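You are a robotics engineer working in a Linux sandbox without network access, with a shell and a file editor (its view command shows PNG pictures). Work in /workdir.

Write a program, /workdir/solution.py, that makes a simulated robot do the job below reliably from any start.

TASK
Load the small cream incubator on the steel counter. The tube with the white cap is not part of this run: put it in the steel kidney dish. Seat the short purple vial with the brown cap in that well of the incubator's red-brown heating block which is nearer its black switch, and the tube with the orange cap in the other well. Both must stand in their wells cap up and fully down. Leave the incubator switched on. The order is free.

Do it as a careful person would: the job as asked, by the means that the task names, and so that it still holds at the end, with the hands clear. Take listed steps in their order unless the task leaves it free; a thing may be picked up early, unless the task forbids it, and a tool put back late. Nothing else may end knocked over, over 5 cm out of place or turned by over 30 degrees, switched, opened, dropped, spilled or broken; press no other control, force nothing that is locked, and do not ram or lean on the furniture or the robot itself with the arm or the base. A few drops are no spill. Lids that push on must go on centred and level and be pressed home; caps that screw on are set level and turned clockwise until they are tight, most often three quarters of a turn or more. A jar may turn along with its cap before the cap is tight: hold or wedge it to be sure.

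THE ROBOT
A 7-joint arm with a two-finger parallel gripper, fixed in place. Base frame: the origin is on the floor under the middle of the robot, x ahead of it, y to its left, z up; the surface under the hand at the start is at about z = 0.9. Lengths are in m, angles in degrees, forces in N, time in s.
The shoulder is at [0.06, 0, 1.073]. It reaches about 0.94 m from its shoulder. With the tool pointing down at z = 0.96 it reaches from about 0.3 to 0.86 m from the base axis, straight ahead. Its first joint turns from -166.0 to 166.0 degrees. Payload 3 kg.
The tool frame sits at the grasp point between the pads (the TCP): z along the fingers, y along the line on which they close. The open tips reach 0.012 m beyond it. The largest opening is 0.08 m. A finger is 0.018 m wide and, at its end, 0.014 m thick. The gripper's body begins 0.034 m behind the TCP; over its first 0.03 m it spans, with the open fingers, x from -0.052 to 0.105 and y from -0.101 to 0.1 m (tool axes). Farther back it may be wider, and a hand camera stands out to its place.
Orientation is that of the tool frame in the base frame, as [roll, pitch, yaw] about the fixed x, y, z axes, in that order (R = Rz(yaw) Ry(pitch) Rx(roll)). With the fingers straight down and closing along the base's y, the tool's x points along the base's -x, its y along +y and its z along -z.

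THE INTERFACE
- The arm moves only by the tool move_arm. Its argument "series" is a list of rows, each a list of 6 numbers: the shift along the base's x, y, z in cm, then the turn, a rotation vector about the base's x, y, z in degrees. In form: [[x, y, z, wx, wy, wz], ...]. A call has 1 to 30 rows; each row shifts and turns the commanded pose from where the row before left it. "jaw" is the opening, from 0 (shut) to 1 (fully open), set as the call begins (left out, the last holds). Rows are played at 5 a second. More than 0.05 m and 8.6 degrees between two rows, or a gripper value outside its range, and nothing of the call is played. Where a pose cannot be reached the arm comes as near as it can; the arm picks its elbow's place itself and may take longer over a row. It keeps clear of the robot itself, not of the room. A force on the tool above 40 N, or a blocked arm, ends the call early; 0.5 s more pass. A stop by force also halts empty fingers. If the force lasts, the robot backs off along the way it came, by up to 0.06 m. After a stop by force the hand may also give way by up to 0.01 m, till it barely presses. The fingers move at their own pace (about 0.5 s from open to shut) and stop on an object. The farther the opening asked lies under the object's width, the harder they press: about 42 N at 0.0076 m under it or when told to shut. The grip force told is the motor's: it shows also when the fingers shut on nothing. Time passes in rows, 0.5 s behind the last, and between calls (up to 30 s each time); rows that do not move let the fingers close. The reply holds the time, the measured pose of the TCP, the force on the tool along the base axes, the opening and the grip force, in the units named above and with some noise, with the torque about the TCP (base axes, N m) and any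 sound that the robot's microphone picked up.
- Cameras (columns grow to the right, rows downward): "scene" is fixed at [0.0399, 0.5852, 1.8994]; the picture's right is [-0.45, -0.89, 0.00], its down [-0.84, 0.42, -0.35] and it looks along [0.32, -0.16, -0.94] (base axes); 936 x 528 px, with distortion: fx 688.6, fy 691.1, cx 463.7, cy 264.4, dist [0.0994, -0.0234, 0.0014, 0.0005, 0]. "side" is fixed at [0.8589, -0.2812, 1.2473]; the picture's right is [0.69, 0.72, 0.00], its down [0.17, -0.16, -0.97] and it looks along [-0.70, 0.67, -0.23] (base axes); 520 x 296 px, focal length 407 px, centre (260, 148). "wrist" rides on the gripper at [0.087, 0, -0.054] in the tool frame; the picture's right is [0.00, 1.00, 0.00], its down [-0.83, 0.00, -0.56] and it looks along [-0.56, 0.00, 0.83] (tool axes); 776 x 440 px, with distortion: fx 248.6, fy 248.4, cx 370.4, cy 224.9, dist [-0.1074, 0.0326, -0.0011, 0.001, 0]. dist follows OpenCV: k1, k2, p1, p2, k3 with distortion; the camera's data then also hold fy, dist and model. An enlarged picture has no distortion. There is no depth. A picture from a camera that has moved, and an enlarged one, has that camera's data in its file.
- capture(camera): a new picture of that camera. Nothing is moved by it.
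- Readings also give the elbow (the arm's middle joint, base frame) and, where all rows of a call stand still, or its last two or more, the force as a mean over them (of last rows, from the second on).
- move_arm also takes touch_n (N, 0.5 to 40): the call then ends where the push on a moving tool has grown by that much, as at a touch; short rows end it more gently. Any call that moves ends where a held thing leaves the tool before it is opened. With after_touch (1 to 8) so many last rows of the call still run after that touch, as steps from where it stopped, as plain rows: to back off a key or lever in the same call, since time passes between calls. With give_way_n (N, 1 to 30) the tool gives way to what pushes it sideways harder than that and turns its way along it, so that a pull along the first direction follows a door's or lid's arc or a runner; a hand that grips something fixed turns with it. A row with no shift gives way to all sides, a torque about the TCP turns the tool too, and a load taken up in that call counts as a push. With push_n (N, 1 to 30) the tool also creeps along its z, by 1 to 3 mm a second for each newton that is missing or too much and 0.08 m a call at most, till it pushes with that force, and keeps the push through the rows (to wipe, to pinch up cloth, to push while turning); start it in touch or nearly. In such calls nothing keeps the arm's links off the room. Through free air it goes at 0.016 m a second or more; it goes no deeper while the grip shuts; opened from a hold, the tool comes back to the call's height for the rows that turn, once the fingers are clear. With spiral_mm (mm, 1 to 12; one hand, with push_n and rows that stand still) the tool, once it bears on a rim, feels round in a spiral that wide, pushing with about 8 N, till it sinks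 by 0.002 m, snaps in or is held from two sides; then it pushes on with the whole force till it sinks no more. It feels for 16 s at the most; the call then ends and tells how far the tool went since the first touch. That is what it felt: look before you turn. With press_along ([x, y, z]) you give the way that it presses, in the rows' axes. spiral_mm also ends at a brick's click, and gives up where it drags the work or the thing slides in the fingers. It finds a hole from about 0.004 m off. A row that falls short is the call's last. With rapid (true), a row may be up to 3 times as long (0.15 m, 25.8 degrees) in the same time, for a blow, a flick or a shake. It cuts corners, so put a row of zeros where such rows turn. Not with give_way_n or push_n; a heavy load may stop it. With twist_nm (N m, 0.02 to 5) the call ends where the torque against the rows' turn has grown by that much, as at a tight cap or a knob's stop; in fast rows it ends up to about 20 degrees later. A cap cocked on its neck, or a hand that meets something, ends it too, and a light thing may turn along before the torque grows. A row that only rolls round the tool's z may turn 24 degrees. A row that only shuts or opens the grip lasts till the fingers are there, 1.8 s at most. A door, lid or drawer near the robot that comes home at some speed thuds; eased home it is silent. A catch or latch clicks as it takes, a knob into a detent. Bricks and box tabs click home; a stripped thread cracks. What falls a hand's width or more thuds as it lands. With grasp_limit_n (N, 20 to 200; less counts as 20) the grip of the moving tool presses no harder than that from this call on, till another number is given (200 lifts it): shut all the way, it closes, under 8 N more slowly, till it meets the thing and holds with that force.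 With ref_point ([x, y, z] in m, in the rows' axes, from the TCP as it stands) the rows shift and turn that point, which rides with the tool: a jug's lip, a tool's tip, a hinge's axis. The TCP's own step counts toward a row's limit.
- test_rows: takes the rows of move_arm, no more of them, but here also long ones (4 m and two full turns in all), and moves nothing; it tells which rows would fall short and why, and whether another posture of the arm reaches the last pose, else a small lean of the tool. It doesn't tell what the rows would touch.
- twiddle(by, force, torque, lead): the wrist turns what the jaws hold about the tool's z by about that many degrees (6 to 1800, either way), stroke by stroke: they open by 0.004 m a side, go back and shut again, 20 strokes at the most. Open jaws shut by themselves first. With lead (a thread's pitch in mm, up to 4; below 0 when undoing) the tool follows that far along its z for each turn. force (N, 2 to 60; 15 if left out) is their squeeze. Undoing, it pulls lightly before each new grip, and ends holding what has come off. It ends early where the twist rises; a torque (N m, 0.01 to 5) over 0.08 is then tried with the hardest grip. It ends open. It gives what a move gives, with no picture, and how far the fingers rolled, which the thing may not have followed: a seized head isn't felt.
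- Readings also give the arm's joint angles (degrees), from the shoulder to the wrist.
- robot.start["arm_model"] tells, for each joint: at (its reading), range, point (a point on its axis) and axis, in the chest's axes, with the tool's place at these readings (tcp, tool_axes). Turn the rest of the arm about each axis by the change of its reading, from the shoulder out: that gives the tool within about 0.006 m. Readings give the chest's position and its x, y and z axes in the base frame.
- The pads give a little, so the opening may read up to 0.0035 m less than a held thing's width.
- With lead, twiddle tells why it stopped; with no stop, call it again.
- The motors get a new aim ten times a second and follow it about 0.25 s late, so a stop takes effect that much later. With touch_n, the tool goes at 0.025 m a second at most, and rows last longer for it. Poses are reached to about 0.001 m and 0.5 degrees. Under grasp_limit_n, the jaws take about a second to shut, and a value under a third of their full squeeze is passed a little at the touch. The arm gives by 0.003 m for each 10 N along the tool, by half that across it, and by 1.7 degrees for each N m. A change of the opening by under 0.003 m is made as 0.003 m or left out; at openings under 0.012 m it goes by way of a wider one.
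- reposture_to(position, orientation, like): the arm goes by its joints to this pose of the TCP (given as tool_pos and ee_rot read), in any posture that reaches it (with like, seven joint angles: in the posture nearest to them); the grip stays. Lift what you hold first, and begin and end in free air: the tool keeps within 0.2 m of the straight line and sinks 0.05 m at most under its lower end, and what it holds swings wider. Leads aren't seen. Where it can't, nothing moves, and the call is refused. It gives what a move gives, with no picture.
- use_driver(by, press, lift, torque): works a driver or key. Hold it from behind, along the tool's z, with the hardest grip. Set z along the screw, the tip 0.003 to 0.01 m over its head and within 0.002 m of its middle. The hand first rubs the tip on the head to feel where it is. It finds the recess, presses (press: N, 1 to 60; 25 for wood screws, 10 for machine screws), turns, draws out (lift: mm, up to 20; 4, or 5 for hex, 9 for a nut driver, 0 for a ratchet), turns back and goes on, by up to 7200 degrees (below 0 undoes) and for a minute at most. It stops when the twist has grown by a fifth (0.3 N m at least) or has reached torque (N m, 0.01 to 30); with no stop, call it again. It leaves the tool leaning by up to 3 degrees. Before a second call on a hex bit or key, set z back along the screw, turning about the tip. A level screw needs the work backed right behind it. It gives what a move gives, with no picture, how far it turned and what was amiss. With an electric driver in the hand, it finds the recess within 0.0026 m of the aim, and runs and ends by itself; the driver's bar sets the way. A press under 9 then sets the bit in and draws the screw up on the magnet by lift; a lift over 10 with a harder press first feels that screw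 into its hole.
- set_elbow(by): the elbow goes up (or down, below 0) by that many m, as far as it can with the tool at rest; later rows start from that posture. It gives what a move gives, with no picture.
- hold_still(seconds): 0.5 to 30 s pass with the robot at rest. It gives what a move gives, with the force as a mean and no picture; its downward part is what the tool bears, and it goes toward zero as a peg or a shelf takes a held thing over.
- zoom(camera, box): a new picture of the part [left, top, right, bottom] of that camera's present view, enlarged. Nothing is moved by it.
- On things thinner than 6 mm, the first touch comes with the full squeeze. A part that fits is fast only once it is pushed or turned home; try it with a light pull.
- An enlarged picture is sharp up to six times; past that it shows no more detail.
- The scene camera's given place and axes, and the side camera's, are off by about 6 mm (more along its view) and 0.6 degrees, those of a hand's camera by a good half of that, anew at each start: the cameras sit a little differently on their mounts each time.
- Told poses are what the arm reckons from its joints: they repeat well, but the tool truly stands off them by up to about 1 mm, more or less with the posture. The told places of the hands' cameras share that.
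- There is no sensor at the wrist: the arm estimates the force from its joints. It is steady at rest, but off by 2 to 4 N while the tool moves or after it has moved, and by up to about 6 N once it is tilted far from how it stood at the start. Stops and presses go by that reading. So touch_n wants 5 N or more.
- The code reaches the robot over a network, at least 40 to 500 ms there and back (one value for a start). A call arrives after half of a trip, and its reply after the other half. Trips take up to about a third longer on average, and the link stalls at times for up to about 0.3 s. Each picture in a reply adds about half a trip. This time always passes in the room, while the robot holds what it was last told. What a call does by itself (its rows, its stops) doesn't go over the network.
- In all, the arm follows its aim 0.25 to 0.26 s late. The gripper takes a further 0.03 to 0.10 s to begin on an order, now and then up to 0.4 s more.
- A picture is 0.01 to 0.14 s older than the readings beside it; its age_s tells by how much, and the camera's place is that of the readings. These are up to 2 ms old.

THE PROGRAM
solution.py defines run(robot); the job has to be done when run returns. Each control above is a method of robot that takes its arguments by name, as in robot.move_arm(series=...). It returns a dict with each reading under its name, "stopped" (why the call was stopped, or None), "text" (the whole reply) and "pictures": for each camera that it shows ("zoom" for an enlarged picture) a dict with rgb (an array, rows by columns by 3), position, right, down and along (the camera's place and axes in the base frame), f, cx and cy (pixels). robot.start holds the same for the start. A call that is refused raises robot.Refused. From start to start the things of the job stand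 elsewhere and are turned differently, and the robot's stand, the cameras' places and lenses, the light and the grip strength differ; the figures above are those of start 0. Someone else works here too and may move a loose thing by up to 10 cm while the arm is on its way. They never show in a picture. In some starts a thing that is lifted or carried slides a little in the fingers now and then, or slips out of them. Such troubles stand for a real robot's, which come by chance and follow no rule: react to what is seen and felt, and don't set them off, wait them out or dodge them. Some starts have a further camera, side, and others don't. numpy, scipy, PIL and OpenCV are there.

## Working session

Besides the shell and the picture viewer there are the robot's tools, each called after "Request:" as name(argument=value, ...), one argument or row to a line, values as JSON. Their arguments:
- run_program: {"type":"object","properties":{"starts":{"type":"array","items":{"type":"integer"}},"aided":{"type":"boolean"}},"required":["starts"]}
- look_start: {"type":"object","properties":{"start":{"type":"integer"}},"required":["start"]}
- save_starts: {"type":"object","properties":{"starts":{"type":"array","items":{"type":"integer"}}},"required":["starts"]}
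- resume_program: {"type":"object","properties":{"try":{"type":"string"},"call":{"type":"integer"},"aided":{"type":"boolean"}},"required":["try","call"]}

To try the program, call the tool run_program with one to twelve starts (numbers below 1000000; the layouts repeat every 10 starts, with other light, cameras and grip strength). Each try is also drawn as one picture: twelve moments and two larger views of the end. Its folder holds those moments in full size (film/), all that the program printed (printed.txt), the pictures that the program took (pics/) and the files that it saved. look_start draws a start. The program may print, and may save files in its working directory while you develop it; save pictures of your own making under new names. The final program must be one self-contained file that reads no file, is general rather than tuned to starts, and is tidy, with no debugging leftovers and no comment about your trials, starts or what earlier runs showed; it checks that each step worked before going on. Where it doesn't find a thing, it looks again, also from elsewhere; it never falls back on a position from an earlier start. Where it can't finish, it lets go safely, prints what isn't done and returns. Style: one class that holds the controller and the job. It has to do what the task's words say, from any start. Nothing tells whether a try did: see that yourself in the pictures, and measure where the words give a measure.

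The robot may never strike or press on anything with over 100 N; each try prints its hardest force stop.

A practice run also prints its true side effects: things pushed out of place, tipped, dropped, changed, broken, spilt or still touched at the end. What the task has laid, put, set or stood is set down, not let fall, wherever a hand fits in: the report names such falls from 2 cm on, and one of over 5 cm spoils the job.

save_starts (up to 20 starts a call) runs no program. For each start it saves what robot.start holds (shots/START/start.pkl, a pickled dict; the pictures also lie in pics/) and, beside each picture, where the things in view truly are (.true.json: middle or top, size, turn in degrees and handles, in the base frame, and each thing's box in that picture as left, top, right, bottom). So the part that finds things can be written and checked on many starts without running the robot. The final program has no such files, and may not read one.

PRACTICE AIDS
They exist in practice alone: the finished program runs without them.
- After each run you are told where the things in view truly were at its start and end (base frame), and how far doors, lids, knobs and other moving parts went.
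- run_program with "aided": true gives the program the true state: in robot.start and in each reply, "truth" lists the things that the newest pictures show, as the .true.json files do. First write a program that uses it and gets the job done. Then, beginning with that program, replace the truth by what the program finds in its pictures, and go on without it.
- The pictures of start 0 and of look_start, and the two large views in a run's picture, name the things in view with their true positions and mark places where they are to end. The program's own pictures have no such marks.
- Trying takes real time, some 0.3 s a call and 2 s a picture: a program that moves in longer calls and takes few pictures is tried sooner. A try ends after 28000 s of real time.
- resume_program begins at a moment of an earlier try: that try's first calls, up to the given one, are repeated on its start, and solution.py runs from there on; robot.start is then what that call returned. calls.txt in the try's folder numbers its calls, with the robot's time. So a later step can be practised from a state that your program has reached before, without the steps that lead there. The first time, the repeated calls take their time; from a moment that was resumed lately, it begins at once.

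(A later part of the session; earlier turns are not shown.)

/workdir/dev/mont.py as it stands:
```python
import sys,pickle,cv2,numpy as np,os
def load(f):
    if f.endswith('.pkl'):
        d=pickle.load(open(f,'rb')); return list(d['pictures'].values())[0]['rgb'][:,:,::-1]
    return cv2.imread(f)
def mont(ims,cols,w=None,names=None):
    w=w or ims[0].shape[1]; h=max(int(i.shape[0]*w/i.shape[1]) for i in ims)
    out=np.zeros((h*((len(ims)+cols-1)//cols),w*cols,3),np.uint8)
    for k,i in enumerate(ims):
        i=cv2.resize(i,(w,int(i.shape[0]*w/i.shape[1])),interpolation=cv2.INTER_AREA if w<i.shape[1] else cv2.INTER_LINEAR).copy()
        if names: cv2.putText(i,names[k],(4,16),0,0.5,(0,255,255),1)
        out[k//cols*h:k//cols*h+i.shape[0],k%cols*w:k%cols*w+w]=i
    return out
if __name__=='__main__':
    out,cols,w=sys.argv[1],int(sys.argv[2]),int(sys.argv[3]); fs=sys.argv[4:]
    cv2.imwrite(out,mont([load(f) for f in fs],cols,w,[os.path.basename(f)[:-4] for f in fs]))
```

```bash
cd /workdir; cat src/arm.py src/eye.py src/find.py
```

```text
class IncubatorLoader:
    def __init__(self, robot):
        self.robot = robot
        self.reading = robot.start
        self.bench = Pose(np.array([0.0, 0.0, 0.9]), np.eye(3))
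        self.hand_body = np.vstack([box_points(low, high) for low, high in HAND])
        self.mount_error = np.zeros(6)  # of the wrist camera: shift, then turn, in its own axes
        self.dish = None  # x, y, yaw
        self.lies = {}  # where each rod was last seen
        self.held = None  # the rod in the fingers
        self.grip = None  # its lie in the tool frame
        self.tints = {}  # each camera's colour cast
        self.touches = 0  # how often the hand has set about moving something
        self.done = {}

    # ---------------------------------------------------------------- the arm

    @property
    def hand(self):
        axes = Rotation.from_euler("xyz", self.reading["ee_rot"], degrees=True).as_matrix()
        return Pose(self.to_bench(self.reading["tool_pos"]), self.bench.axes.T @ axes)

    @property
    def gap(self):
        return self.reading["finger_gap"]

    @property
    def shoulder(self):
        model = self.robot.start["arm_model"]
        return self.to_bench(np.add(self.robot.start["chest position"], model["point"][0]))

    def to_bench(self, point):
        return (np.asarray(point, float) - self.bench.position) @ self.bench.axes

    def rows(self, poses, start=None):
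        """The rows that lead the hand through these poses."""
        poses = [start or self.hand, *poses]
        return [[*(100 * self.bench.axes @ (b.position - a.position)).tolist(),
                 *(self.bench.axes @ turn_between(a.axes, b.axes)).tolist()] for a, b in zip(poses, poses[1:])]

    def play(self, rows, **options):
        """Play rows; tell whether a touch ended them. Any other stop is a setback."""
        for first in range(0, len(rows), 30):
            self.reading = self.robot.move_arm(series=rows[first:first + 30], **options)
            stop = self.reading["stopped"]
            if self.held and self.gap < 0.008:
                rod, self.held = self.held, None
                self.lies[rod] = self.lie_in_bench(self.grip)
                raise Setback(f"the {rod.name} slipped out of the fingers")
            if stop and "as was asked" in stop:
                return True
            if stop:
                raise Setback(stop)
        return False

    def move(self, position, axes=None, **options):
        """Move the hand on a straight line; tell whether a touch ended it."""
        row = np.array(self.rows([Pose(np.asarray(position), self.hand.axes if axes is None else axes)])[0])
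        count = int(max(np.linalg.norm(row[:3]) / 2, np.linalg.norm(row[3:]) / 8)) + 1
        return self.play([(row / count).tolist()] * count, **options)

    def rise(self, height):
        self.move(self.hand.position + height * UP)

    def set_gap(self, gap):
        self.play([STILL] * 2, jaw=float(np.clip(gap / FULL_GAP, 0, 1)), grasp_limit_n=GRIP_FORCE)

    def in_reach(self, poses):
        kept = np.unique(np.linspace(0, len(poses) - 1, 30).round().astype(int))
        try:
            return not self.robot.test_rows(series=self.rows([poses[i] for i in kept])).get("would fall short")
        except self.robot.Refused:
            return False

    def posture(self, pose):
        """A pose as x, y, z, yaw and lean, with the yaw counted within the wrist's range."""
        back = -pose.axes[:, 2]
        lean = unit(np.cross(UP, back)) * np.degrees(np.arccos(np.clip(back[2], -1, 1)))
        middle = heading(pose.position - self.shoulder) + 45
        yaw = heading((rotation(-lean) @ pose.axes @ DOWN)[:, 0])
        return np.array([*pose.position, middle + (yaw - middle + 180) % 360 - 180, *lean[:2]])

    def effort(self, pose):
        """How awkward a pose is for the arm, in degrees of turning; infinite if it is out of the question."""
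        goal, now = self.posture(pose), self.posture(self.hand)
        home = self.shoulder - pose.position
        roll = abs(goal[3] - heading(-home) - 45)
        lean = np.linalg.norm(goal[4:])
        back = -pose.axes[:, 2]
        outward = 1 - unit(back[:2]) @ unit(home[:2])
        wrist = 0.207 * back + 0.088 * unit(home - (home @ back) * back)
        stretch = np.linalg.norm(wrist - home)
        if roll > 140 or lean > 58 or stretch > 0.715 or lean * outward > 45:
            return np.inf
        return (0.3 * np.linalg.norm(goal[3:] - now[3:]) + lean * (0.5 + outward)
                + 2 * max(0, roll - 110) + 3000 * max(0, stretch - 0.695))

    # ---------------------------------------------------------------- keeping clear

    def height_map(self, margin, without=()):
        """The height of what stands on the counter, grown sideways by the margin."""
        heights = np.zeros(MAP_SHAPE, np.float32)
        outlines = [(box_points((x0, y0, 0), (x1, y1, 0), 9), top) for x0, x1, y0, y1, top in FURNITURE]
        if self.dish is not None and "dish" not in without:
            outlines.append((dish_rim(self.dish), DISH_RIM))
        for rod, lie in self.lies.items():
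            if rod is not self.held and rod not in without:
                points = along(rod, lie)
                ring = rod.cap_radius * np.array([rotation(a * UP)[0] for a in range(0, 360, 30)])
                outlines.append(((points[:, None] + ring).reshape(-1, 3),
                                 points[:, 2].max() + rod.cap_radius * np.linalg.norm(lie.axis[:2])))
        for points, top in sorted(outlines, key=lambda outline: outline[1]):
            cells = np.int32(np.round((points[:, :2] - MAP_CORNER) / MAP_CELL))
            cv2.fillPoly(heights, [cv2.convexHull(cells) if top != DISH_RIM else cells], float(top))
        size = 2 * round(margin / MAP_CELL) + 1
        return cv2.dilate(heights, cv2.getStructuringElement(cv2.MORPH_ELLIPSE, (size, size)))

    @staticmethod
    def height_at(heights, points):
        cells = np.clip(np.round((points[..., :2] - MAP_CORNER) / MAP_CELL), 0, np.array(MAP_SHAPE[::-1]) - 1)
        return heights[cells[..., 1].astype(int), cells[..., 0].astype(int)]

    def hand_points(self, gap, with_load=False):
        parts = [self.hand_body, *finger_points(gap)]
        if with_load and self.held:
            ring = self.held.cap_radius * np.array([[0, 1, 0], [0, -1, 0], *np.cross(self.grip.axis, [[0, 1, 0], [0, -1, 0]])])
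            parts.append((along(self.held, self.grip)[:, None] + ring).reshape(-1, 3))
        return np.vstack(parts)

    def clearance(self, heights, points, pose):
        """How far these points of the hand are above what stands under them."""
        placed = pose.position + points @ pose.axes.T
        return np.min(placed[:, 2] - self.height_at(heights, placed))

    def route(self, postures, heights, points):
        """Poses through these postures, raised as far as the hand and its load need."""
        path = [postures[0]]
        for a, b in zip(postures, postures[1:]):
            count = int(max(np.linalg.norm((b - a)[:3]) / 0.02, (abs(b[3] - a[3]) + np.linalg.norm((b - a)[4:])) / 8)) + 1
            path += list(np.linspace(a, b, count + 1)[1:])
        poses = [Pose(p[:3], hand_axes(*p[3:])) for p in path]
        needed = np.array([p.position[2] + max(0, 0.010 - self.clearance(heights, points, p)) for p in poses])
        steps = np.abs(np.arange(len(poses))[:, None] - np.arange(len(poses)))
        raised = np.array([p.position[2] < z for p, z in zip(poses, needed)])
        levels = np.max(needed - 0.02 * np.where(raised, np.maximum(steps - 1, 0), steps), axis=1)
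        climb = np.arange(path[0][2], levels[0], 0.02)[1:]
        return [Pose(np.array([*p.position[:2], z]), p.axes)
                for p, z in [*((poses[0], z) for z in climb), *zip(poses, levels)]]

    def travel(self, goal, then=None):
        """Go to a pose, or as low over it as is clear, on a low route that the arm can follow.

        Tells whether there was such a route; `then` is a further pose that has to be in reach from there.
        """
        heights, points = self.height_map(0.012), self.hand_points(self.gap, with_load=True)
        start, end = self.posture(self.hand), self.posture(goal)
        leaning = min(np.linalg.norm(start[4:]), np.linalg.norm(end[4:])) > 20
        plans = [] if leaning and np.linalg.norm((end - start)[3:]) > 30 else [[start, end]]
        for x, y in [start[:2], end[:2], (-0.2, -0.1), (-0.12, -0.04)]:
            upright = [np.array([x, y, (start[2] + end[2]) / 2, yaw, 0, 0]) for yaw in (start[3], end[3])]
            plans += [[start, upright[0], end], [start, upright[1], end], [start, *upright, end]]
        ceiling = max(start[2], end[2], 0.25) + 0.03
        routes = [self.route(plan, heights, points) for plan in plans]
        routes = [r for r in routes if max(p.position[2] for p in r) < ceiling]
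        routes.sort(key=lambda r: sum(0.1 + p.position[2] for p in r))
        for poses in routes[:4]:
            if self.in_reach(poses + ([then] if then else [])):
                self.play([row for row in self.rows(poses) if np.abs(row).max() > 1e-4] or [STILL])
                return True
        return False

    def travel_to_any(self, poses, above=0.0):
        """Go to this height above the first of the poses that can be reached, and return that pose."""
        for pose in poses[:8]:
            if self.travel(Pose(pose.position + above * UP, pose.axes), pose if above else None):
                return pose
        return None

    def lie_in_bench(self, grip):
        return Lie(self.hand.position + self.hand.axes @ grip.foot, self.hand.axes @ grip.axis)

    # ---------------------------------------------------------------- pictures

    def view_of(self, picture, camera):
        """A picture as a view in the bench frame, without distortion, colour cast or fingers."""
        colour, focal = colour_of(picture["rgb"]), picture["f"]
        if camera not in self.tints:
            self.tints[camera] = np.median(colour.reshape(-1, 3), axis=0) * np.float32([0, 1, 1])
        colour -= self.tints[camera]
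        centre = np.array([picture["cx"], picture["cy"]])
        if "dist" in picture:
            lens = np.array([[focal, 0, centre[0]], [0, picture["fy"], centre[1]], [0, 0, 1]])
            ideal = np.array([[focal, 0, centre[0]], [0, focal, centre[1]], [0, 0, 1]])
            colour = sample(colour, cv2.initUndistortRectifyMap(
                lens, np.asarray(picture["dist"], float), None, ideal, colour.shape[1::-1], cv2.CV_32FC2)[0])
        axes = self.bench.axes.T @ np.column_stack([picture["right"], picture["down"], picture["along"]])
        view = View(colour, self.to_bench(picture["position"]), axes, focal, centre)
        if camera == "wrist":
            view = remount(view, self.mount_error)
            for finger in finger_points(self.gap + 0.003):
                blank_out(view, self.hand.position + finger @ self.hand.axes.T)
        return view

    def capture(self, camera="wrist"):
        return self.view_of(self.robot.capture(camera=camera)["pictures"][camera], camera)

    def close_up(self, points, margin):
        """An enlarged wrist view of what lies around these points."""
        start = self.robot.start
        picture = start["pictures"]["wrist"]
        tool = Rotation.from_euler("xyz", start["ee_rot"], degrees=True).as_matrix()
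        extent = np.array([margin, margin, min(margin, 0.03)])
        corners = (points[:, None] + box_points(-extent, extent, 1)).reshape(-1, 3)
        as_at_start = start["tool_pos"] + (corners - self.hand.position) @ self.hand.axes @ tool.T
        seen = (as_at_start - picture["position"]) @ np.column_stack([picture["right"], picture["down"], picture["along"]])
        flat = np.clip(seen[:, :2] / np.maximum(seen[:, 2:], 0.01), -1.6, 1.6)
        lens = np.array([[picture["f"], 0, picture["cx"]], [0, picture["f"], picture["cy"]], [0, 0, 1]])
        pixels = cv2.projectPoints(np.c_[flat, np.ones(len(flat))], np.zeros(3), np.zeros(3), lens,
                                   np.asarray(picture.get("dist", np.zeros(5)), float))[0][:, 0]
        size = np.array(picture["rgb"].shape[1::-1])
        span = size * np.clip(np.max(np.ptp(pixels, axis=0) / size), 0.2, 1)
        low = np.clip((pixels.min(0) + pixels.max(0) - span) / 2, 0, size - span)
        reply = self.robot.zoom(camera="wrist", box=[int(edge) for edge in (*low, *(low + span))])
        return self.view_of(reply["pictures"]["zoom"], "wrist")

    def look_at(self, point, distance, yaws=YAWS, leans=(0, 15, 30), slant=(0, 90)):
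        """Aim the wrist camera at a point, past the fingers and at a slant within these bounds; tell whether it could."""
        sight = unit([-0.35, 0, 1])
        tip_home = unit(np.cross(UP, self.shoulder - point))[:2]
        turns = [hand_axes(yaw, *(lean * tip_home)) for yaw in yaws for lean in leans]
        poses = [Pose(point - axes @ (WRIST_CAMERA + distance * sight), axes) for axes in turns
                 if slant[0] <= np.degrees(np.arccos(-axes[2] @ sight)) <= slant[1]]
        heights, points = self.height_map(0.016), self.hand_points(self.gap, with_load=True)
        poses = [p for p in poses if self.effort(p) < np.inf and self.clearance(heights, points, p) > -0.03]
        return self.travel_to_any(sorted(poses, key=self.effort)) is not None

    # ---------------------------------------------------------------- finding things

    def find_bench(self):
        """Find the incubator and set the bench frame on it; draw the hand back and look about if it is hidden."""
        unknown, height = self.bench, max(self.hand.position[2], 0.35)
        for yaw in (None, 0, 45, -45, 90, -90):
            if yaw is not None:
                self.bench = unknown
                self.rise(height - self.hand.position[2])
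                self.move(placed(np.array([0.33, 0, height]), 0, 0, yaw), hand_axes(yaw))
            for camera in ("scene", "wrist"):
                self.bench = unknown
                score, place = search_level(self.capture(camera), np.array([0.2, 0, BLOCK_TOP]), 0.85, *incubator_pattern())
                if score > 1.1:
                    self.shift_bench(*place[:2], 0, place[2])
                    if self.measure_bench():
                        return True
        return False

    def shift_bench(self, x, y, z, yaw):
        position, axes = self.bench
        self.bench = Pose(position + axes @ [x, y, z], axes @ rotation(yaw * UP))

    def measure_bench(self):
        """Look at the incubator from several sides, to fix its place and the wrist camera's mounting."""
        middle = BLOCK_TOP * UP
        self.look_at(middle + [-0.02, -0.03, 0], 0.27)
        score, place = search_level(self.close_up(middle[None], 0.1), middle, 0.15, *incubator_pattern())
        if score < 1.1:
            return False
        self.shift_bench(*place[:2], 0, place[2])
        views = []
        for yaw, leans, distance in ((0, (0, 20), 0.22), (100, (0, 20), 0.17), (180, (20, 30), 0.2), (50, (35,), 0.2)):
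            if len(views) < 3 and self.look_at(middle, distance, yaws=(yaw, yaw + 15), leans=leans):
                views.append(self.close_up(rectangle(*SURFACES[0]), 0.005))
        if len(views) < 2:
            return False
        found, met = fit(display_outline, np.zeros(10), [0.01, 0.01, 0.005, 2] + [0.0035] * 3 + [0.3] * 3, views,
                         (0.012, 0.012, 0.008, 0.006, 0.004, 0.003, 0.002, 0.001, 0.001), darker=True, with_mount=True)
        if met < 0.45:
            return False
        view = remount(views[0], found[4:])
        cream = placed(box_points((-0.064, -0.06, BLOCK_TOP), (-0.052, 0.06, BLOCK_TOP), 0.002), *found[[0, 1, 3]])
        self.tints["wrist"] += np.nanmedian(sample(view.colour, project(view, cream)), axis=0) - np.float32(CREAM)
        self.shift_bench(*found[:4])
        self.mount_error = found[4:]
        return True

    def fit_dish(self, view, guess):
        """Take the dish's place from a view, if the dish is there."""
        dish, _ = fit(dish_outline, guess, [0.004, 0.004, 3], [view], (0.006, 0.004, 0.003, 0.002, 0.002), darker=True)
        if dish_score(dish, view) < 0.5:
            return False
        self.dish = dish
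        return True

    def find_dish(self):
        """Look for the dish until it has been measured from right above."""
        places = ([] if self.dish is None else [self.dish[:2]]) + LOOKOUTS
        for place in places:
            for _ in range(3):
                centre = np.array([*place, DISH_RIM])
                if not self.look_at(centre, 0.3, slant=(0, 22)):
                    break
                view = self.close_up(centre[None], 0.15)
                score, guess = search_level(view, centre, 0.3, dish_outline(np.zeros(3))[:DISH_RIM_EDGES])
                if score < 0.5:
                    break
                if np.linalg.norm(guess[:2] - place) < 0.07 and self.fit_dish(view, guess):
                    return True
                place = guess[:2]
        return False

    def support_map(self):
        """The height of the surface that would bear a rod whose axis lay over each place."""
        heights = np.zeros(MAP_SHAPE, np.float32)
        outlines = [(rectangle(x0 - 0.002, x1 + 0.002, y0 - 0.002, y1 + 0.002, 0), top) for x0, x1, y0, y1, top in SURFACES]
        outlines += [(rectangle(x - 0.002, x + 0.002, y - 0.002, y + 0.002, 0), WELL_FLOOR) for x, y in (VIAL.well, ORANGE.well)]
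        if self.dish is not None:
            outlines += [(dish_rim(self.dish, width), top) for width, top in (
                (DISH_OUTER - 0.004, DISH_RIM), (DISH_INNER - 0.007, DISH_RIM / 2), (DISH_BED - 0.003, DISH_FLOOR))]
        for points, top in outlines:
            cv2.fillPoly(heights, [np.int32(np.round((points[:, :2] - MAP_CORNER) / MAP_CELL))], top)
        return heights

    def resting_lies(self, rod, centre, reach):
        """The ways in which a rod can stand, lie or lean within this reach of a point."""
        heights = self.support_map()
        everywhere = level_grid(centre * [1, 1, 0], reach, 0.004).reshape(-1, 3)
        steps = cv2.morphologyEx(heights, cv2.MORPH_GRADIENT, np.ones((round(rod.length / MAP_CELL),) * 2))
        by_a_step = everywhere[self.height_at(steps, everywhere) > 0]
        floor = everywhere + self.height_at(heights, everywhere)[:, None] * UP
        feet, axes = [floor, floor + rod.length * UP], [np.tile(sign * UP, (len(floor), 1)) for sign in (1, -1)]
        stations = np.linspace(-0.5, 0.5, 9) * rod.length
        for pitch in range(-60, 61, 12):
            places = by_a_step if pitch else everywhere
            for yaw in range(0, 360, 12):
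                axis = rotation(yaw * UP) @ rotation([0, -pitch, 0])[:, 0]
                needed = self.height_at(heights, places + stations[:, None, None] * axis) - stations[:, None] * axis[2]
                stable = np.abs(needed[:4].max(0) - needed[5:].max(0)) < 0.08 * rod.length
                lift = needed.max(0)[stable] + rod.radius * np.linalg.norm(axis[:2]) + 0.0005
                feet.append(places[stable] + lift[:, None] * UP - rod.length / 2 * axis)
                axes.append(np.tile(axis, (stable.sum(), 1)))
        return Lie(np.float32(np.vstack(feet)), np.float32(np.vstack(axes)))

    def locate(self, rod, view, centre, reach):
        """The resting lie of a rod near a point that suits a view best: (score, lie)."""
        lies = self.resting_lies(rod, centre, reach)
        in_well = in_block(lies.foot + rod.length / 4 * lies.axis)
        low_part = lies.foot + rod.length / 6 * lies.axis
        pixels = project(view, low_part + rod.radius * unit(view.origin - low_part))
        kept = in_well | (likeness(sample(softened(view, 0.001, centre).colour, pixels), rod.body) > 0.3)
        lies, in_well = Lie(lies.foot[kept], lies.axis[kept]), in_well[kept]
        upright = lies.axis[:, 2] > 0.99
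        usual = upright | (np.abs(lies.axis[:, 2]) < 0.1)
        spreads = np.where(usual[:, None], [0.003, 0.003, 0.0002, 0.3, 0.3, 6], [0.003, 0.003, 0.002, 6, 6, 6])
        spreads[in_well & upright] = 0.002, 0.002, 0.0002, 3, 3, 1
        return match_rod(rod, lies, spreads, np.where(usual, 1, 0.8), view, 0.1)

    def glance(self, centre, reach):
        """Note the rods that the wrist camera shows within this reach of a point, and return them."""
        view = self.close_up(centre[None], reach)
        found = [(*self.locate(rod, view, centre, reach), rod) for rod in RODS if rod is not self.held]
        seen = []
        for score, lie, rod in sorted(found, key=lambda entry: -entry[0]):
            if score > SEEN and not any(overlap(rod, lie, other, self.lies[other]) for other in seen):
                seen.append(rod)
                self.lies[rod] = lie
        return seen

    def find(self, rod):
        """Look for a rod where it last was, then from another side, then all over the counter."""
        last = [along(rod, self.lies[rod]).mean(0)[:2]] if rod in self.lies else []
        for count, place in enumerate(2 * last + LOOKOUTS + LOOKOUTS):
            centre = np.array([*place, 0.015])
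            centre += self.height_at(self.support_map(), centre) * UP
            yaws = YAWS if count == 0 else self.posture(self.hand)[3] + np.array([-90, -60, 60, 90])
            distance, reach = (0.22, 0.1) if count < 2 * len(last) else (0.3, 0.15)
            if self.look_at(centre, distance, yaws, slant=(27, 45)) and rod in self.glance(centre, reach):
                return True
        return False

    def spot(self, rod):
        """Measure a rod's lie from where the hand is; tell whether it is still about where it was."""
        points = along(rod, self.lies[rod])
        score, lie = self.locate(rod, self.close_up(points, 0.02), points.mean(0), 0.02)
        if score > SEEN:
            self.lies[rod] = lie
        return score > SEEN

    def spot_dish(self):
        """Measure the dish past the held rod; tell whether it is still about where it was."""
        view = self.capture()
        stout = self.held._replace(radius=0.010, cap_radius=0.011)
        blank_out(view, rod_outline(stout, self.lie_in_bench(self.grip), view.origin).reshape(-1, 3))
        return self.fit_dish(view, self.dish)

    def see_grip(self):
        """Measure how the held rod sits in the fingers, in which it may have slid."""
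        rod, expected, (position, axes) = self.held, self.lie_in_bench(self.grip), self.hand
        view = self.close_up(along(rod, expected), 0.02)
        out_of_shade = view._replace(colour=view.colour + np.float32([1, 0, 0]))
        shifts = np.arange(-8, 9) * 0.003
        steps = np.array([(x, 0, z, 0, turn, 0) for x in shifts for z in shifts for turn in range(-48, 49, 6)])
        lies = shifted(rod, expected, steps, axes)
        between_pads = np.linalg.norm(np.cross(position + 0.003 * axes[:, 2] - lies.foot, lies.axis), axis=1) < 0.016
        odds = between_pads * np.where(steps.any(axis=1), 0.87, 1)
        spreads = np.tile([0.002, 0.0005, 0.002, 0.5, 2, 0.5], (len(steps), 1))
        score, lie = match_rod(rod, lies, spreads, odds, out_of_shade, 0.3, axes)
        if score > 0.4:
            self.grip = Lie((lie.foot - position) @ axes, lie.axis @ axes)
        else:
            self.play([STILL])

    def display_lit(self):
        """Tell whether the incubator's display shows dark characters."""
        x0, x1, y0, y1, z = DISPLAY + np.array([1, -1, 1, -1, 0]) * (DISPLAY_FRAME + 0.002)
        if not self.look_at(np.array([x0 + x1, y0 + y1, 2 * z]) / 2, 0.18, slant=(0, 25)):
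            return False
        view = softened(self.close_up(rectangle(*DISPLAY), 0.01), 0.0002, z * UP)
        face = np.stack(np.meshgrid(np.arange(x0, x1, 0.0004), np.arange(y0, y1, 0.0004), [z]), -1)[:, :, 0]
        brightness = np.nan_to_num(sample(view.colour, project(view, face))[..., 0], nan=9)
        return np.mean(cv2.morphologyEx(brightness, cv2.MORPH_BLACKHAT, np.ones((9, 9))) > 0.25) > 0.02
```

```bash
cd /workdir; cat src/job.py dev/aid.py dev/data.py
```

```text
    # ---------------------------------------------------------------- picking and placing

    def holds(self, lie, grip, gap, without, extra_effort=0.0):
        """Hand poses that join a rod's lie on the bench to its lie in the fingers: (effort, pose), clear ones only."""
        def frame(axis, side):
            side = unit(side - (side @ axis) * axis)
            return np.column_stack([axis, side, np.cross(axis, side)])

        upright = abs(lie.axis[2]) > 0.8
        level = frame(lie.axis, np.array([0.0, 1.0, 0.0]) if upright else np.cross(UP, lie.axis))
        in_tool = frame(grip.axis, np.array([0.0, 1.0, 0.0]))
        maps = [self.height_map(margin, without) for margin in (0.002, 0.006, 0.012)]
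        points = self.hand_points(gap)
        found = []
        for roll in range(0, 360, 10 if upright else 180):
            axes = rotation(roll * lie.axis) @ level @ in_tool.T
            pose = Pose(lie.foot - axes @ grip.foot, axes)
            effort = self.effort(pose) + extra_effort
            if effort < np.inf:
                tight = [self.clearance(heights, points, pose) < -0.002 for heights in maps]
                if not tight[0]:
                    found.append((effort + 40 * sum(tight), pose))
        return found

    def grasps(self, rod):
        """Ways to take a rod where it is, best first: (pose, grip, opening)."""
        lie = self.lies[rod]
        slant = unit([-1, 0, -1])
        station = rod.length - (0.006 if rod is VIAL else 0.026)
        endwise = Lie(np.array([0, 0, rod.length - 0.006]), -UP)
        aslant = Lie(0.008 * unit([-1, 0, 1]) - station * slant, slant)
        middle = 0.044 if rod is VIAL else rod.length / 2
        across = [Lie(np.array([-side * middle, 0, 0.0055]), np.array([side, 0.0, 0.0])) for side in (1, -1)]
        if lie.axis[2] > 0.8:
            grips = [(endwise, 0), (aslant, 100)] if rod.well else [(aslant, 0)]
        else:
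            grips = [(aslant, 0)] * bool(rod.well) + [(grip, 300) for grip in across]
        without = (rod, "dish") if self.in_dish(rod) else (rod,)
        openings = [(0.021, 0)] if self.in_dish(rod) else [(0.036, 0), (0.024, 60)]
        found = [(effort, pose, grip, gap) for grip, penalty in grips for gap, extra in openings
                 for effort, pose in self.holds(lie, grip, gap, without, penalty + extra)]
        return [entry[1:] for entry in sorted(found, key=lambda entry: entry[0])]

    def pick(self, rod):
        """Take a rod, looking at it again from right above until it is where the hand expects it.

        Tells whether the hand could get at it.
        """
        for tolerance in (0.002, 0.002, 0.003, 0.004, 0.006):
            grasps = self.grasps(rod)
            if grasps and self.gap > grasps[0][2] + 0.005:
                self.set_gap(grasps[0][2])
            pose = self.travel_to_any([grasp[0] for grasp in grasps], above=0.055)
            if pose is None:
                return False
            _, grip, gap = next(grasp for grasp in grasps if grasp[0] is pose)
            if abs(self.gap - gap) > 0.003:
                self.set_gap(gap)
            expected = along(rod, self.lies[rod])
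            if not self.spot(rod):
                raise Setback(f"the {rod.name} is no longer where it was")
            shift = along(rod, self.lies[rod]) - expected
            if np.abs(shift).max() < tolerance:
                break
        else:
            raise Setback(f"the {rod.name} does not lie still")
        target = pose.position + shift.mean(0)
        self.move([*target[:2], self.hand.position[2]], pose.axes)
        self.touches += 1
        self.move(target, pose.axes, touch_n=TOUCH_FORCE + 2)
        if self.hand.position[2] > target[2] + 0.004:
            raise Setback(f"the fingers met something above the {rod.name}")
        self.set_gap(0)
        if not 0.009 < self.gap < 0.020:
            self.set_gap(gap)
            raise Setback(f"the fingers did not close on the {rod.name}")
        self.held, self.grip = rod, grip
        self.rise(0.02)
        return True

    def strokes(self, rod):
        """Ways to push a rod toward open ground with the shut fingers, best first: (first pose, shift)."""
        lie = self.lies[rod]
        points = along(rod, lie, 5)
        to_go = np.array([*LAY_BY[0], 0]) - points[2] * [1, 1, 0]
        with_rod, without_rod = self.height_map(0.003), self.height_map(0.003, (rod,))
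        hand = self.hand_points(0)
        turns = [hand_axes(yaw, *lean) for yaw in (-90, 0, 90, 180) for lean in ((0, 0), (0, -20), (20, 0), (-20, 0))]
        found = []
        for offset in range(0, 360, 30):
            way = rotation((heading(lie.axis) + offset) * UP)[:, 0]
            length = 0.0
            while length < 0.08 and np.all(self.height_at(without_rod, points + (length + 0.02) * way) <= points[:, 2]):
                length += 0.01
            gain = np.linalg.norm(to_go) - np.linalg.norm(to_go - length * way)
            if length < 0.03 or gain < -0.01:
                continue
            for station, contact in enumerate(points):
                for axes in turns if contact[2] < 0.02 else ():
                    height = 0.005 - (hand @ axes[2]).min()
                    starts = (Pose(contact * [1, 1, 0] - back * way + height * UP, axes) for back in (0.022, 0.028, 0.035))
                    start = next((pose for pose in starts if self.clearance(with_rod, hand, pose) > 0.002), None)
                    if start is None or self.effort(start) == np.inf:
                        continue
                    shift = (length + 0.005) * way
                    if all(self.clearance(without_rod, hand, Pose(start.position + share * shift, axes)) > 0.002
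                           for share in (0.25, 0.5, 0.75, 1)):
                        off_centre = abs(np.cross(contact - points[2], way)[2])
                        found.append((self.effort(start) + 800 * off_centre - 2000 * gain, start, shift))
        return [entry[1:] for entry in sorted(found, key=lambda entry: entry[0])]

    def push_out(self, rod):
        """Push a rod some way out of a corner in which it cannot be gripped; tell whether there was a way to."""
        strokes = self.strokes(rod)
        if strokes:
            self.set_gap(0)
        pose = self.travel_to_any([stroke[0] for stroke in strokes], above=0.06)
        if pose is None:
            return False
        shift = next(stroke[1] for stroke in strokes if stroke[0] is pose)
        self.touches += 1
        if not self.move(pose.position, pose.axes, touch_n=TOUCH_FORCE):
            self.move(pose.position + shift, pose.axes, touch_n=TOUCH_FORCE)
            foot, axis = self.lies[rod]
            self.lies[rod] = Lie(foot + self.hand.position - pose.position, axis)
        self.rise(0.06)
        return True

    def hover(self, goal, above, gap, without):
        """Bring the held rod to this height above a goal lie, going by how it is seen to sit in the fingers."""
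        for _ in range(5):
            found = sorted(self.holds(goal, self.grip, gap, without), key=lambda entry: entry[0])
            pose = self.travel_to_any([entry[1] for entry in found], above)
            if pose is None:
                return None
            expected = along(self.held, self.grip)
            self.see_grip()
            if np.abs(along(self.held, self.grip) - expected).max() < 0.002:
                break
        return Pose(goal.foot - pose.axes @ self.grip.foot, pose.axes)

    def lower(self, pose):
        """Lower the held rod onto a pose until it touches; tell how far above the pose that was."""
        self.move([*pose.position[:2], self.hand.position[2]], pose.axes)
        touched = self.move(pose.position - 0.006 * UP, pose.axes, touch_n=TOUCH_FORCE)
        return self.hand.position[2] - pose.position[2] if touched else 0.0

    def release(self, gap):
        rod, self.held = self.held, None
        self.lies[rod] = self.lie_in_bench(self.grip)
        self.set_gap(gap)
        self.rise(0.055)

    def put_in_dish(self):
        rod = self.held
        for _ in range(5):
            dish = self.dish
            lies = [Lie(np.array([*dish[:2], DISH_FLOOR + rod.radius]) - rod.length / 2 * axis, axis)
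                    for axis in (rotation(dish[2] * UP)[:, 0] * side for side in (1, -1))]
            lies.sort(key=lambda lie: min([e for e, _ in self.holds(lie, self.grip, self.gap, ("dish",))] + [np.inf]))
            pose = self.hover(lies[0], 0.055, self.gap, ("dish",)) or self.hover(lies[1], 0.055, self.gap, ("dish",))
            if pose is None:
                return False
            if not self.spot_dish():
                if not self.find_dish():
                    return False
            elif abs((self.dish - dish)[:2] @ rotation(dish[2] * UP)[:2, 1]) < 0.002:
                if self.lower(pose) < 0.008:
                    self.release(self.gap + 0.004)
                    return True
                self.rise(0.05)
        return False

    def put_in_well(self):
        rod = self.held
        for forward, sideways in [(0, 0), (0, 0), (3, 0), (-3, 0), (0, 3), (0, -3), (6, 0), (-6, 0)]:
            pose = self.hover(Lie(np.array([*rod.well, WELL_FLOOR]), UP), 0.042, 0.030, ())
            if pose is None:
                return False
            side = pose.axes[:, 1]
            nudge = 0.001 * (forward * np.cross(side, UP) + sideways * side)
            if self.lower(Pose(pose.position + nudge, pose.axes)) < 0.014:
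                self.release(0.032)
                return True
            self.rise(0.012)
        return False

    def set_aside(self):
        """Set the held rod down on a free patch of the counter, so that it can be taken anew."""
        rod = self.held
        heights = self.height_map(0.035)
        spots = sorted(LAY_BY, key=lambda spot: self.height_at(heights, box_points(
            (spot[0] - 0.04, spot[1], 0), (spot[0] + 0.04, spot[1], 0))).sum())
        for x, y in spots:
            lying = [Lie(np.array([x, y, rod.cap_radius]) - rod.length / 2 * axis, axis)
                     for axis in (rotation(yaw * UP)[:, 0] for yaw in (180, 225, 270))]
            for lie in [Lie(np.array([x, y, 0.0]), UP)] * (rod is VIAL) + lying:
                pose = self.hover(lie, 0.04, 0.030, ())
                if pose:
                    self.lower(pose)
                    self.release(0.030)
                    return
        raise Setback(f"no place to set the {rod.name} down")

    # ---------------------------------------------------------------- the job

    def in_dish(self, rod):
        if self.dish is None or rod not in self.lies:
            return False
        rim = np.float32(dish_rim(self.dish)[:, :2])
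        return all(point[2] < DISH_RIM and cv2.pointPolygonTest(rim, point[:2].tolist(), False) > 0
                   for point in along(rod, self.lies[rod], 3))

    def is_home(self, rod):
        if rod is self.held or rod not in self.lies:
            return False
        if rod.well is None:
            return self.in_dish(rod)
        foot, axis = self.lies[rod]
        return axis[2] > 0.94 and np.abs(foot[:2] - rod.well).max() < 0.009 and foot[2] < WELL_FLOOR + 0.005

    def is_blocked(self, rod):
        """Tell whether another rod is in or on this one's well."""
        return rod.well is not None and any(np.abs(along(other, lie)[:, :2] - rod.well).max(axis=1).min() < 0.013
                                            for other, lie in self.lies.items() if other is not rod)

    def deliver(self, rod):
        """Get a rod to its place, taking it anew after a setback; tell whether it is seen to be there."""
        for _ in range(14):
            try:
                if self.held is None:
                    if not self.find(rod):
                        return False
                    if rod.well is None and not self.is_home(rod) and (self.dish is None or self.touches) and not self.find_dish():
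                        return False
                    if self.is_home(rod) or self.is_blocked(rod):
                        return self.is_home(rod)
                    if not self.pick(rod):
                        if not self.push_out(rod):
                            return False
                        continue
                self.see_grip()
                if not (self.put_in_well() if rod.well else self.put_in_dish()):
                    self.set_aside()
            except Setback as setback:
                print(f"Setback: {setback}.")
                self.recover()
        self.let_go()
        return False

    def recover(self):
        try:
            self.rise(0.02 if self.held else max(0.0, min(0.06, 0.2 - self.hand.position[2])))
        except Setback as setback:
            print(f"Setback: {setback}.")

    def let_go(self):
        """Put down what is still in the fingers: on a free patch if possible, else right where the hand is."""
        try:
            if self.held:
                self.set_aside()
        except Setback:
            if self.held:
                self.move(self.hand.position * [1, 1, 0], touch_n=TOUCH_FORCE)
                self.release(self.gap + 0.006)

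    def switch_on(self):
        """Press the rocker's I end until the display shows a reading."""
        for force in (12, 16, 22, 28):
            try:
                if self.display_lit():
                    return True
                self.set_gap(0)
                pose = self.travel_to_any([Pose(SWITCH_ON_END + 0.012 * UP, hand_axes(yaw)) for yaw in (90, 75, 105)], 0.018)
                if pose:
                    self.touches += 1
                    self.move(pose.position + 0.014 * UP, pose.axes)
                    self.move(pose.position - 0.012 * UP, pose.axes, touch_n=force)
                    self.rise(0.03)
            except Setback as setback:
                print(f"Setback: {setback}.")
                self.recover()
        return self.display_lit()

    def do_job(self):
        """Go through the steps until a whole round finds nothing more that it can do."""
        if not self.find_bench():
            print("The incubator was not found.")
            return
        self.find_dish()
        for rod in (VIAL, ORANGE):
            if rod not in self.lies:
                self.find(rod)
        for _ in range(4):
            touches = self.touches
            self.done["the white-capped tube is in the dish"] = self.deliver(WHITE)
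            self.done["the incubator is on"] = self.switch_on()
            self.done["the vial is in its well"] = self.deliver(VIAL)
            self.done["the orange-capped tube is in its well"] = self.deliver(ORANGE)
            if self.touches == touches:
                break
        self.look_at(np.array([-0.1, -0.1, 0.0]), 0.36)

    def run(self):
        self.do_job()
        print(self.done)


def run(robot):
    IncubatorLoader(robot).run()

# ======================= dev harness =======================
import pickle, json, os, time, traceback
NAME={WHITE:'counterweight tube',VIAL:'spore test vial',ORANGE:'cell fluid tube'}
class Spy:
    def __init__(s,robot):
        s.state=lambda:{}; s.r=robot; s.start=robot.start; s.Refused=robot.Refused; s.truth={}; s.fresh=set(); s.n=0; s.last=robot.start; s.tag=''; s.f=open('log.txt','w'); s.note(robot.start); s.calls=0
        s.dump(robot.start,'start')
    def log(s,*a): print(f"[{s.calls}] {s.last['clock']:.1f}",*a,file=s.f,flush=True)
    def note(s,r):
        s.fresh=set()
        for t in r.get('truth') or []: s.truth[t['name']]=t; s.fresh.add(t['name'])
    def dump(s,r,kind):
        pics={k:{**v,'rgb':cv2.imencode('.png',v['rgb'])[1]} for k,v in r['pictures'].items()}
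        d=dict(pictures=pics,truth=dict(s.truth),fresh=s.fresh,tag=s.tag,kind=kind,state=s.state(),**{k:s.last[k] for k in ('tool_pos','ee_rot','finger_gap','clock')})
        if kind=='start': d.update({k:r[k] for k in ('arm_model','chest position')})
        pickle.dump(d,open(f'p{s.n:03d}.pkl','wb')); s.n+=1
    def __getattr__(s,name):
        def call(**k):
            r=getattr(s.r,name)(**k); s.note(r); s.calls+=1
            if 'tool_pos' in r: s.last=r
            if name in('capture','zoom'): s.dump(r,name); s.log(f'   pic p{s.n-1:03d}',name,s.tag)
            elif name=='test_rows':
                if r.get('would fall short'): s.log('   short',str(r['would fall short'])[:200])
            else:
                L=s.loader; L.reading=r; p=L.posture(L.hand)
                s.log(name,len(k.get('series',[])),{a:round(b,3) for a,b in k.items() if a!='series' and a!='grasp_limit_n'},np.round(p[:3]*1000,1),np.round(p[3:]).astype(int),'gap',r['finger_gap'],'q',[round(q) for q in r['joint angles']],(r['stopped'] or '')[:60],r.get('heard',''))
            return r
        return call
def true_bench(T):
    wl=np.array(T['incubator left well']['top']); wr=np.array(T['incubator right well']['top'])
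    B=rotation((T['incubator left well']['yaw']+90)*UP); O=(wl+wr)/2-0.021*B[:,0]; O[2]=0.9
    return Pose(O,B)
def true_lie(L,rod,T):
    t=T[NAME[rod]]; c=L.to_bench(t['centre']); ti=np.radians(t['tilt']); az=np.radians(t['yaw']-90)
    a=L.bench.axes.T@np.array([np.cos(az)*np.sin(ti),np.sin(az)*np.sin(ti),np.cos(ti)])
    return Lie(c-a*rod.length/2,a)
def true_dish(L,T):
    D=T['kidney dish']; yaw=D['yaw']-heading(L.bench.axes[:,0])
    return np.array([*(L.to_bench(D['centre'])+rotation(yaw*UP)@[0,-.0158,0])[:2],yaw])
def fmt(l):
    if l is None: return 'None'
    return f"foot {np.round(l.foot*1000).astype(int).tolist()} az {heading(l.axis):.0f} tilt {np.degrees(np.arccos(np.clip(l.axis[2],-1,1))):.0f}"
_match,_search,_dscore,_fit=match_rod,search_level,dish_score,fit
class Logged(IncubatorLoader):
    pass
def wrap(name):
    def f(s,*a,**k):
        old=s.robot.tag; s.robot.tag=(name+' '+(NAME[a[0]] if a and isinstance(a[0],Rod) else NAME[s.held] if name=='see_grip' else '')).strip(); s.robot.log('>',s.robot.tag)
        try: r=getattr(IncubatorLoader,name)(s,*a,**k); s.robot.log('<',name,r if not isinstance(r,Pose) else 'pose'); return r
        finally: s.robot.tag=old
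    setattr(Logged,name,f)
for _n in 'find_bench measure_bench find_dish find spot spot_dish see_grip display_lit pick push_out set_aside put_in_well put_in_dish deliver'.split(): wrap(_n)
def instrument(spy,L):
    global match_rod,search_level,dish_score,fit
    def match_rod(rod,*a,**k):
        t=time.time(); s,l=_match(rod,*a,**k); e=''
        if l is not None and NAME[rod] in spy.fresh: e=f"err {np.round((l.foot+rod.length/2*l.axis-L.to_bench(spy.truth[NAME[rod]]['centre']))*1000,1)} t{spy.truth[NAME[rod]]['tilt']}"
        spy.log(f'     match {rod.cap} {s:.2f}',fmt(l),e,f'{time.time()-t:.1f}s'); return s,l
    def search_level(*a,**k):
        s,p=_search(*a,**k); spy.log(f'     search {s:.2f}',np.round(p,3)); return s,p
    def dish_score(d,v):
        s=_dscore(d,v); spy.log(f'     dish {s:.2f}',np.round(d,4),np.round(true_dish(L,spy.truth),4) if 'kidney dish' in spy.truth else ''); return s
    def fit(*a,**k):
        p,m=_fit(*a,**k)
        if k.get('with_mount'): spy.log(f'     calib {m:.2f}',np.round(p,4))
        return p,m
def run(robot):
    spy=Spy(robot); L=Logged(spy); spy.loader=L; instrument(spy,L)
    spy.state=lambda:dict(held=L.held and L.held.name,grip=L.grip and tuple(L.grip),lies={r.name:tuple(l) for r,l in L.lies.items()},dish=L.dish,bench=tuple(L.bench),mount=L.mount_error,tints={k:v.copy() for k,v in L.tints.items()})
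    if 'stage' in globals(): stage(L)
    else: L.run()
import sys,glob,pickle,types,os,importlib.util
import numpy as np,cv2
sys.path.insert(0,'/workdir/dev')
from mont import mont
np.set_printoptions(suppress=True,linewidth=170,precision=2)
def module(parts=('head','geo_fn','arm','eye','find','job')):
    src=''.join(open(f'/workdir/src/{p}.py').read() for p in parts)+open('/workdir/dev/aid.py').read()
    open(f'/tmp/sol_dev{os.getpid()}.py','w').write(src)
    spec=importlib.util.spec_from_file_location('sol_dev',f'/tmp/sol_dev{os.getpid()}.py'); m=importlib.util.module_from_spec(spec); spec.loader.exec_module(m); return m
S=module()
def runs(pat='00[89]_*'): return sorted(glob.glob(f'/workdir/runs/{pat}'))
def load(f,pics=True):
    d=pickle.load(open(f,'rb')); d['file']=f
    if pics:
        for p in d['pictures'].values(): p['rgb']=cv2.imdecode(p['rgb'],1)
    return d
_idx={}
def records(run,tag=''):
    if run not in _idx: _idx[run]=[(f,load(f,False)['tag']) for f in sorted(glob.glob(run+'/p[0-9]*.pkl'))]
    return [load(f) for f,t in _idx[run] if (t==tag or (tag.endswith('*') and t.startswith(tag[:-1])))]
def loader(run,bench=True):
    st=load(run+'/p000.pkl'); robot=types.SimpleNamespace(start=st,Refused=Exception)
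    L=S.IncubatorLoader(robot)
    if bench:
        T={}
        for f in sorted(glob.glob(run+'/p[0-9]*.pkl'))[:6]: T.update(load(f,False)['truth'])
        L.bench=S.true_bench(T)
    return L
def view(L,d,cam=None):
    L.reading=d; k=cam or list(d['pictures'])[0]
    return L.view_of(d['pictures'][k],'wrist' if k=='zoom' else k)
def draw(v,segs=None,pts=None,col=(0,255,0),im=None):
    im=bgr(v.colour) if im is None else im
    if segs is not None:
        for a,b in np.clip(np.nan_to_num(segs),-5000,5000): cv2.line(im,tuple(np.int32(a*16)),tuple(np.int32(b*16)),col,1,cv2.LINE_AA,4)
    if pts is not None:
        for a in np.clip(np.nan_to_num(pts),-5000,5000): cv2.circle(im,tuple(np.int32(a*16)),20,col,-1,cv2.LINE_AA,4)
    return im

def bgr(c):
    c=np.nan_to_num(c); g=c[...,0]-(c[...,1]-c[...,2])/3
    return np.ascontiguousarray(np.uint8(np.clip(np.exp(np.stack([g-c[...,2],g,g+c[...,1]],-1))-6,0,255)))
_cal={}
def calibrated(r,sub=(0,1,2,3)):
    L=loader(r); L.view_of(L.robot.start['pictures']['wrist'],'wrist'); vs=[view(L,d) for d in records(r,'incz')]
    p,q=S.fit(S.display_outline,[0]*10,[.01,.01,.004,2]+[.0035]*3+[.35]*3,[vs[i] for i in sub],[.012,.008,.006,.004,.003,.002,.001,.001],darker=True,with_mount=True)
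    L.mount_error=p[4:]; L.p=p; L.q=q; return L
import json
def shot(n):
    st=pickle.load(open(f'/workdir/shots/{n}/start.pkl','rb')); T={}
    for f in glob.glob(f'/workdir/shots/{n}/pics/*.true.json'): T.update({t['name']:t for t in json.load(open(f))['things']})
    return S.IncubatorLoader(types.SimpleNamespace(start=st,Refused=Exception)),T
```

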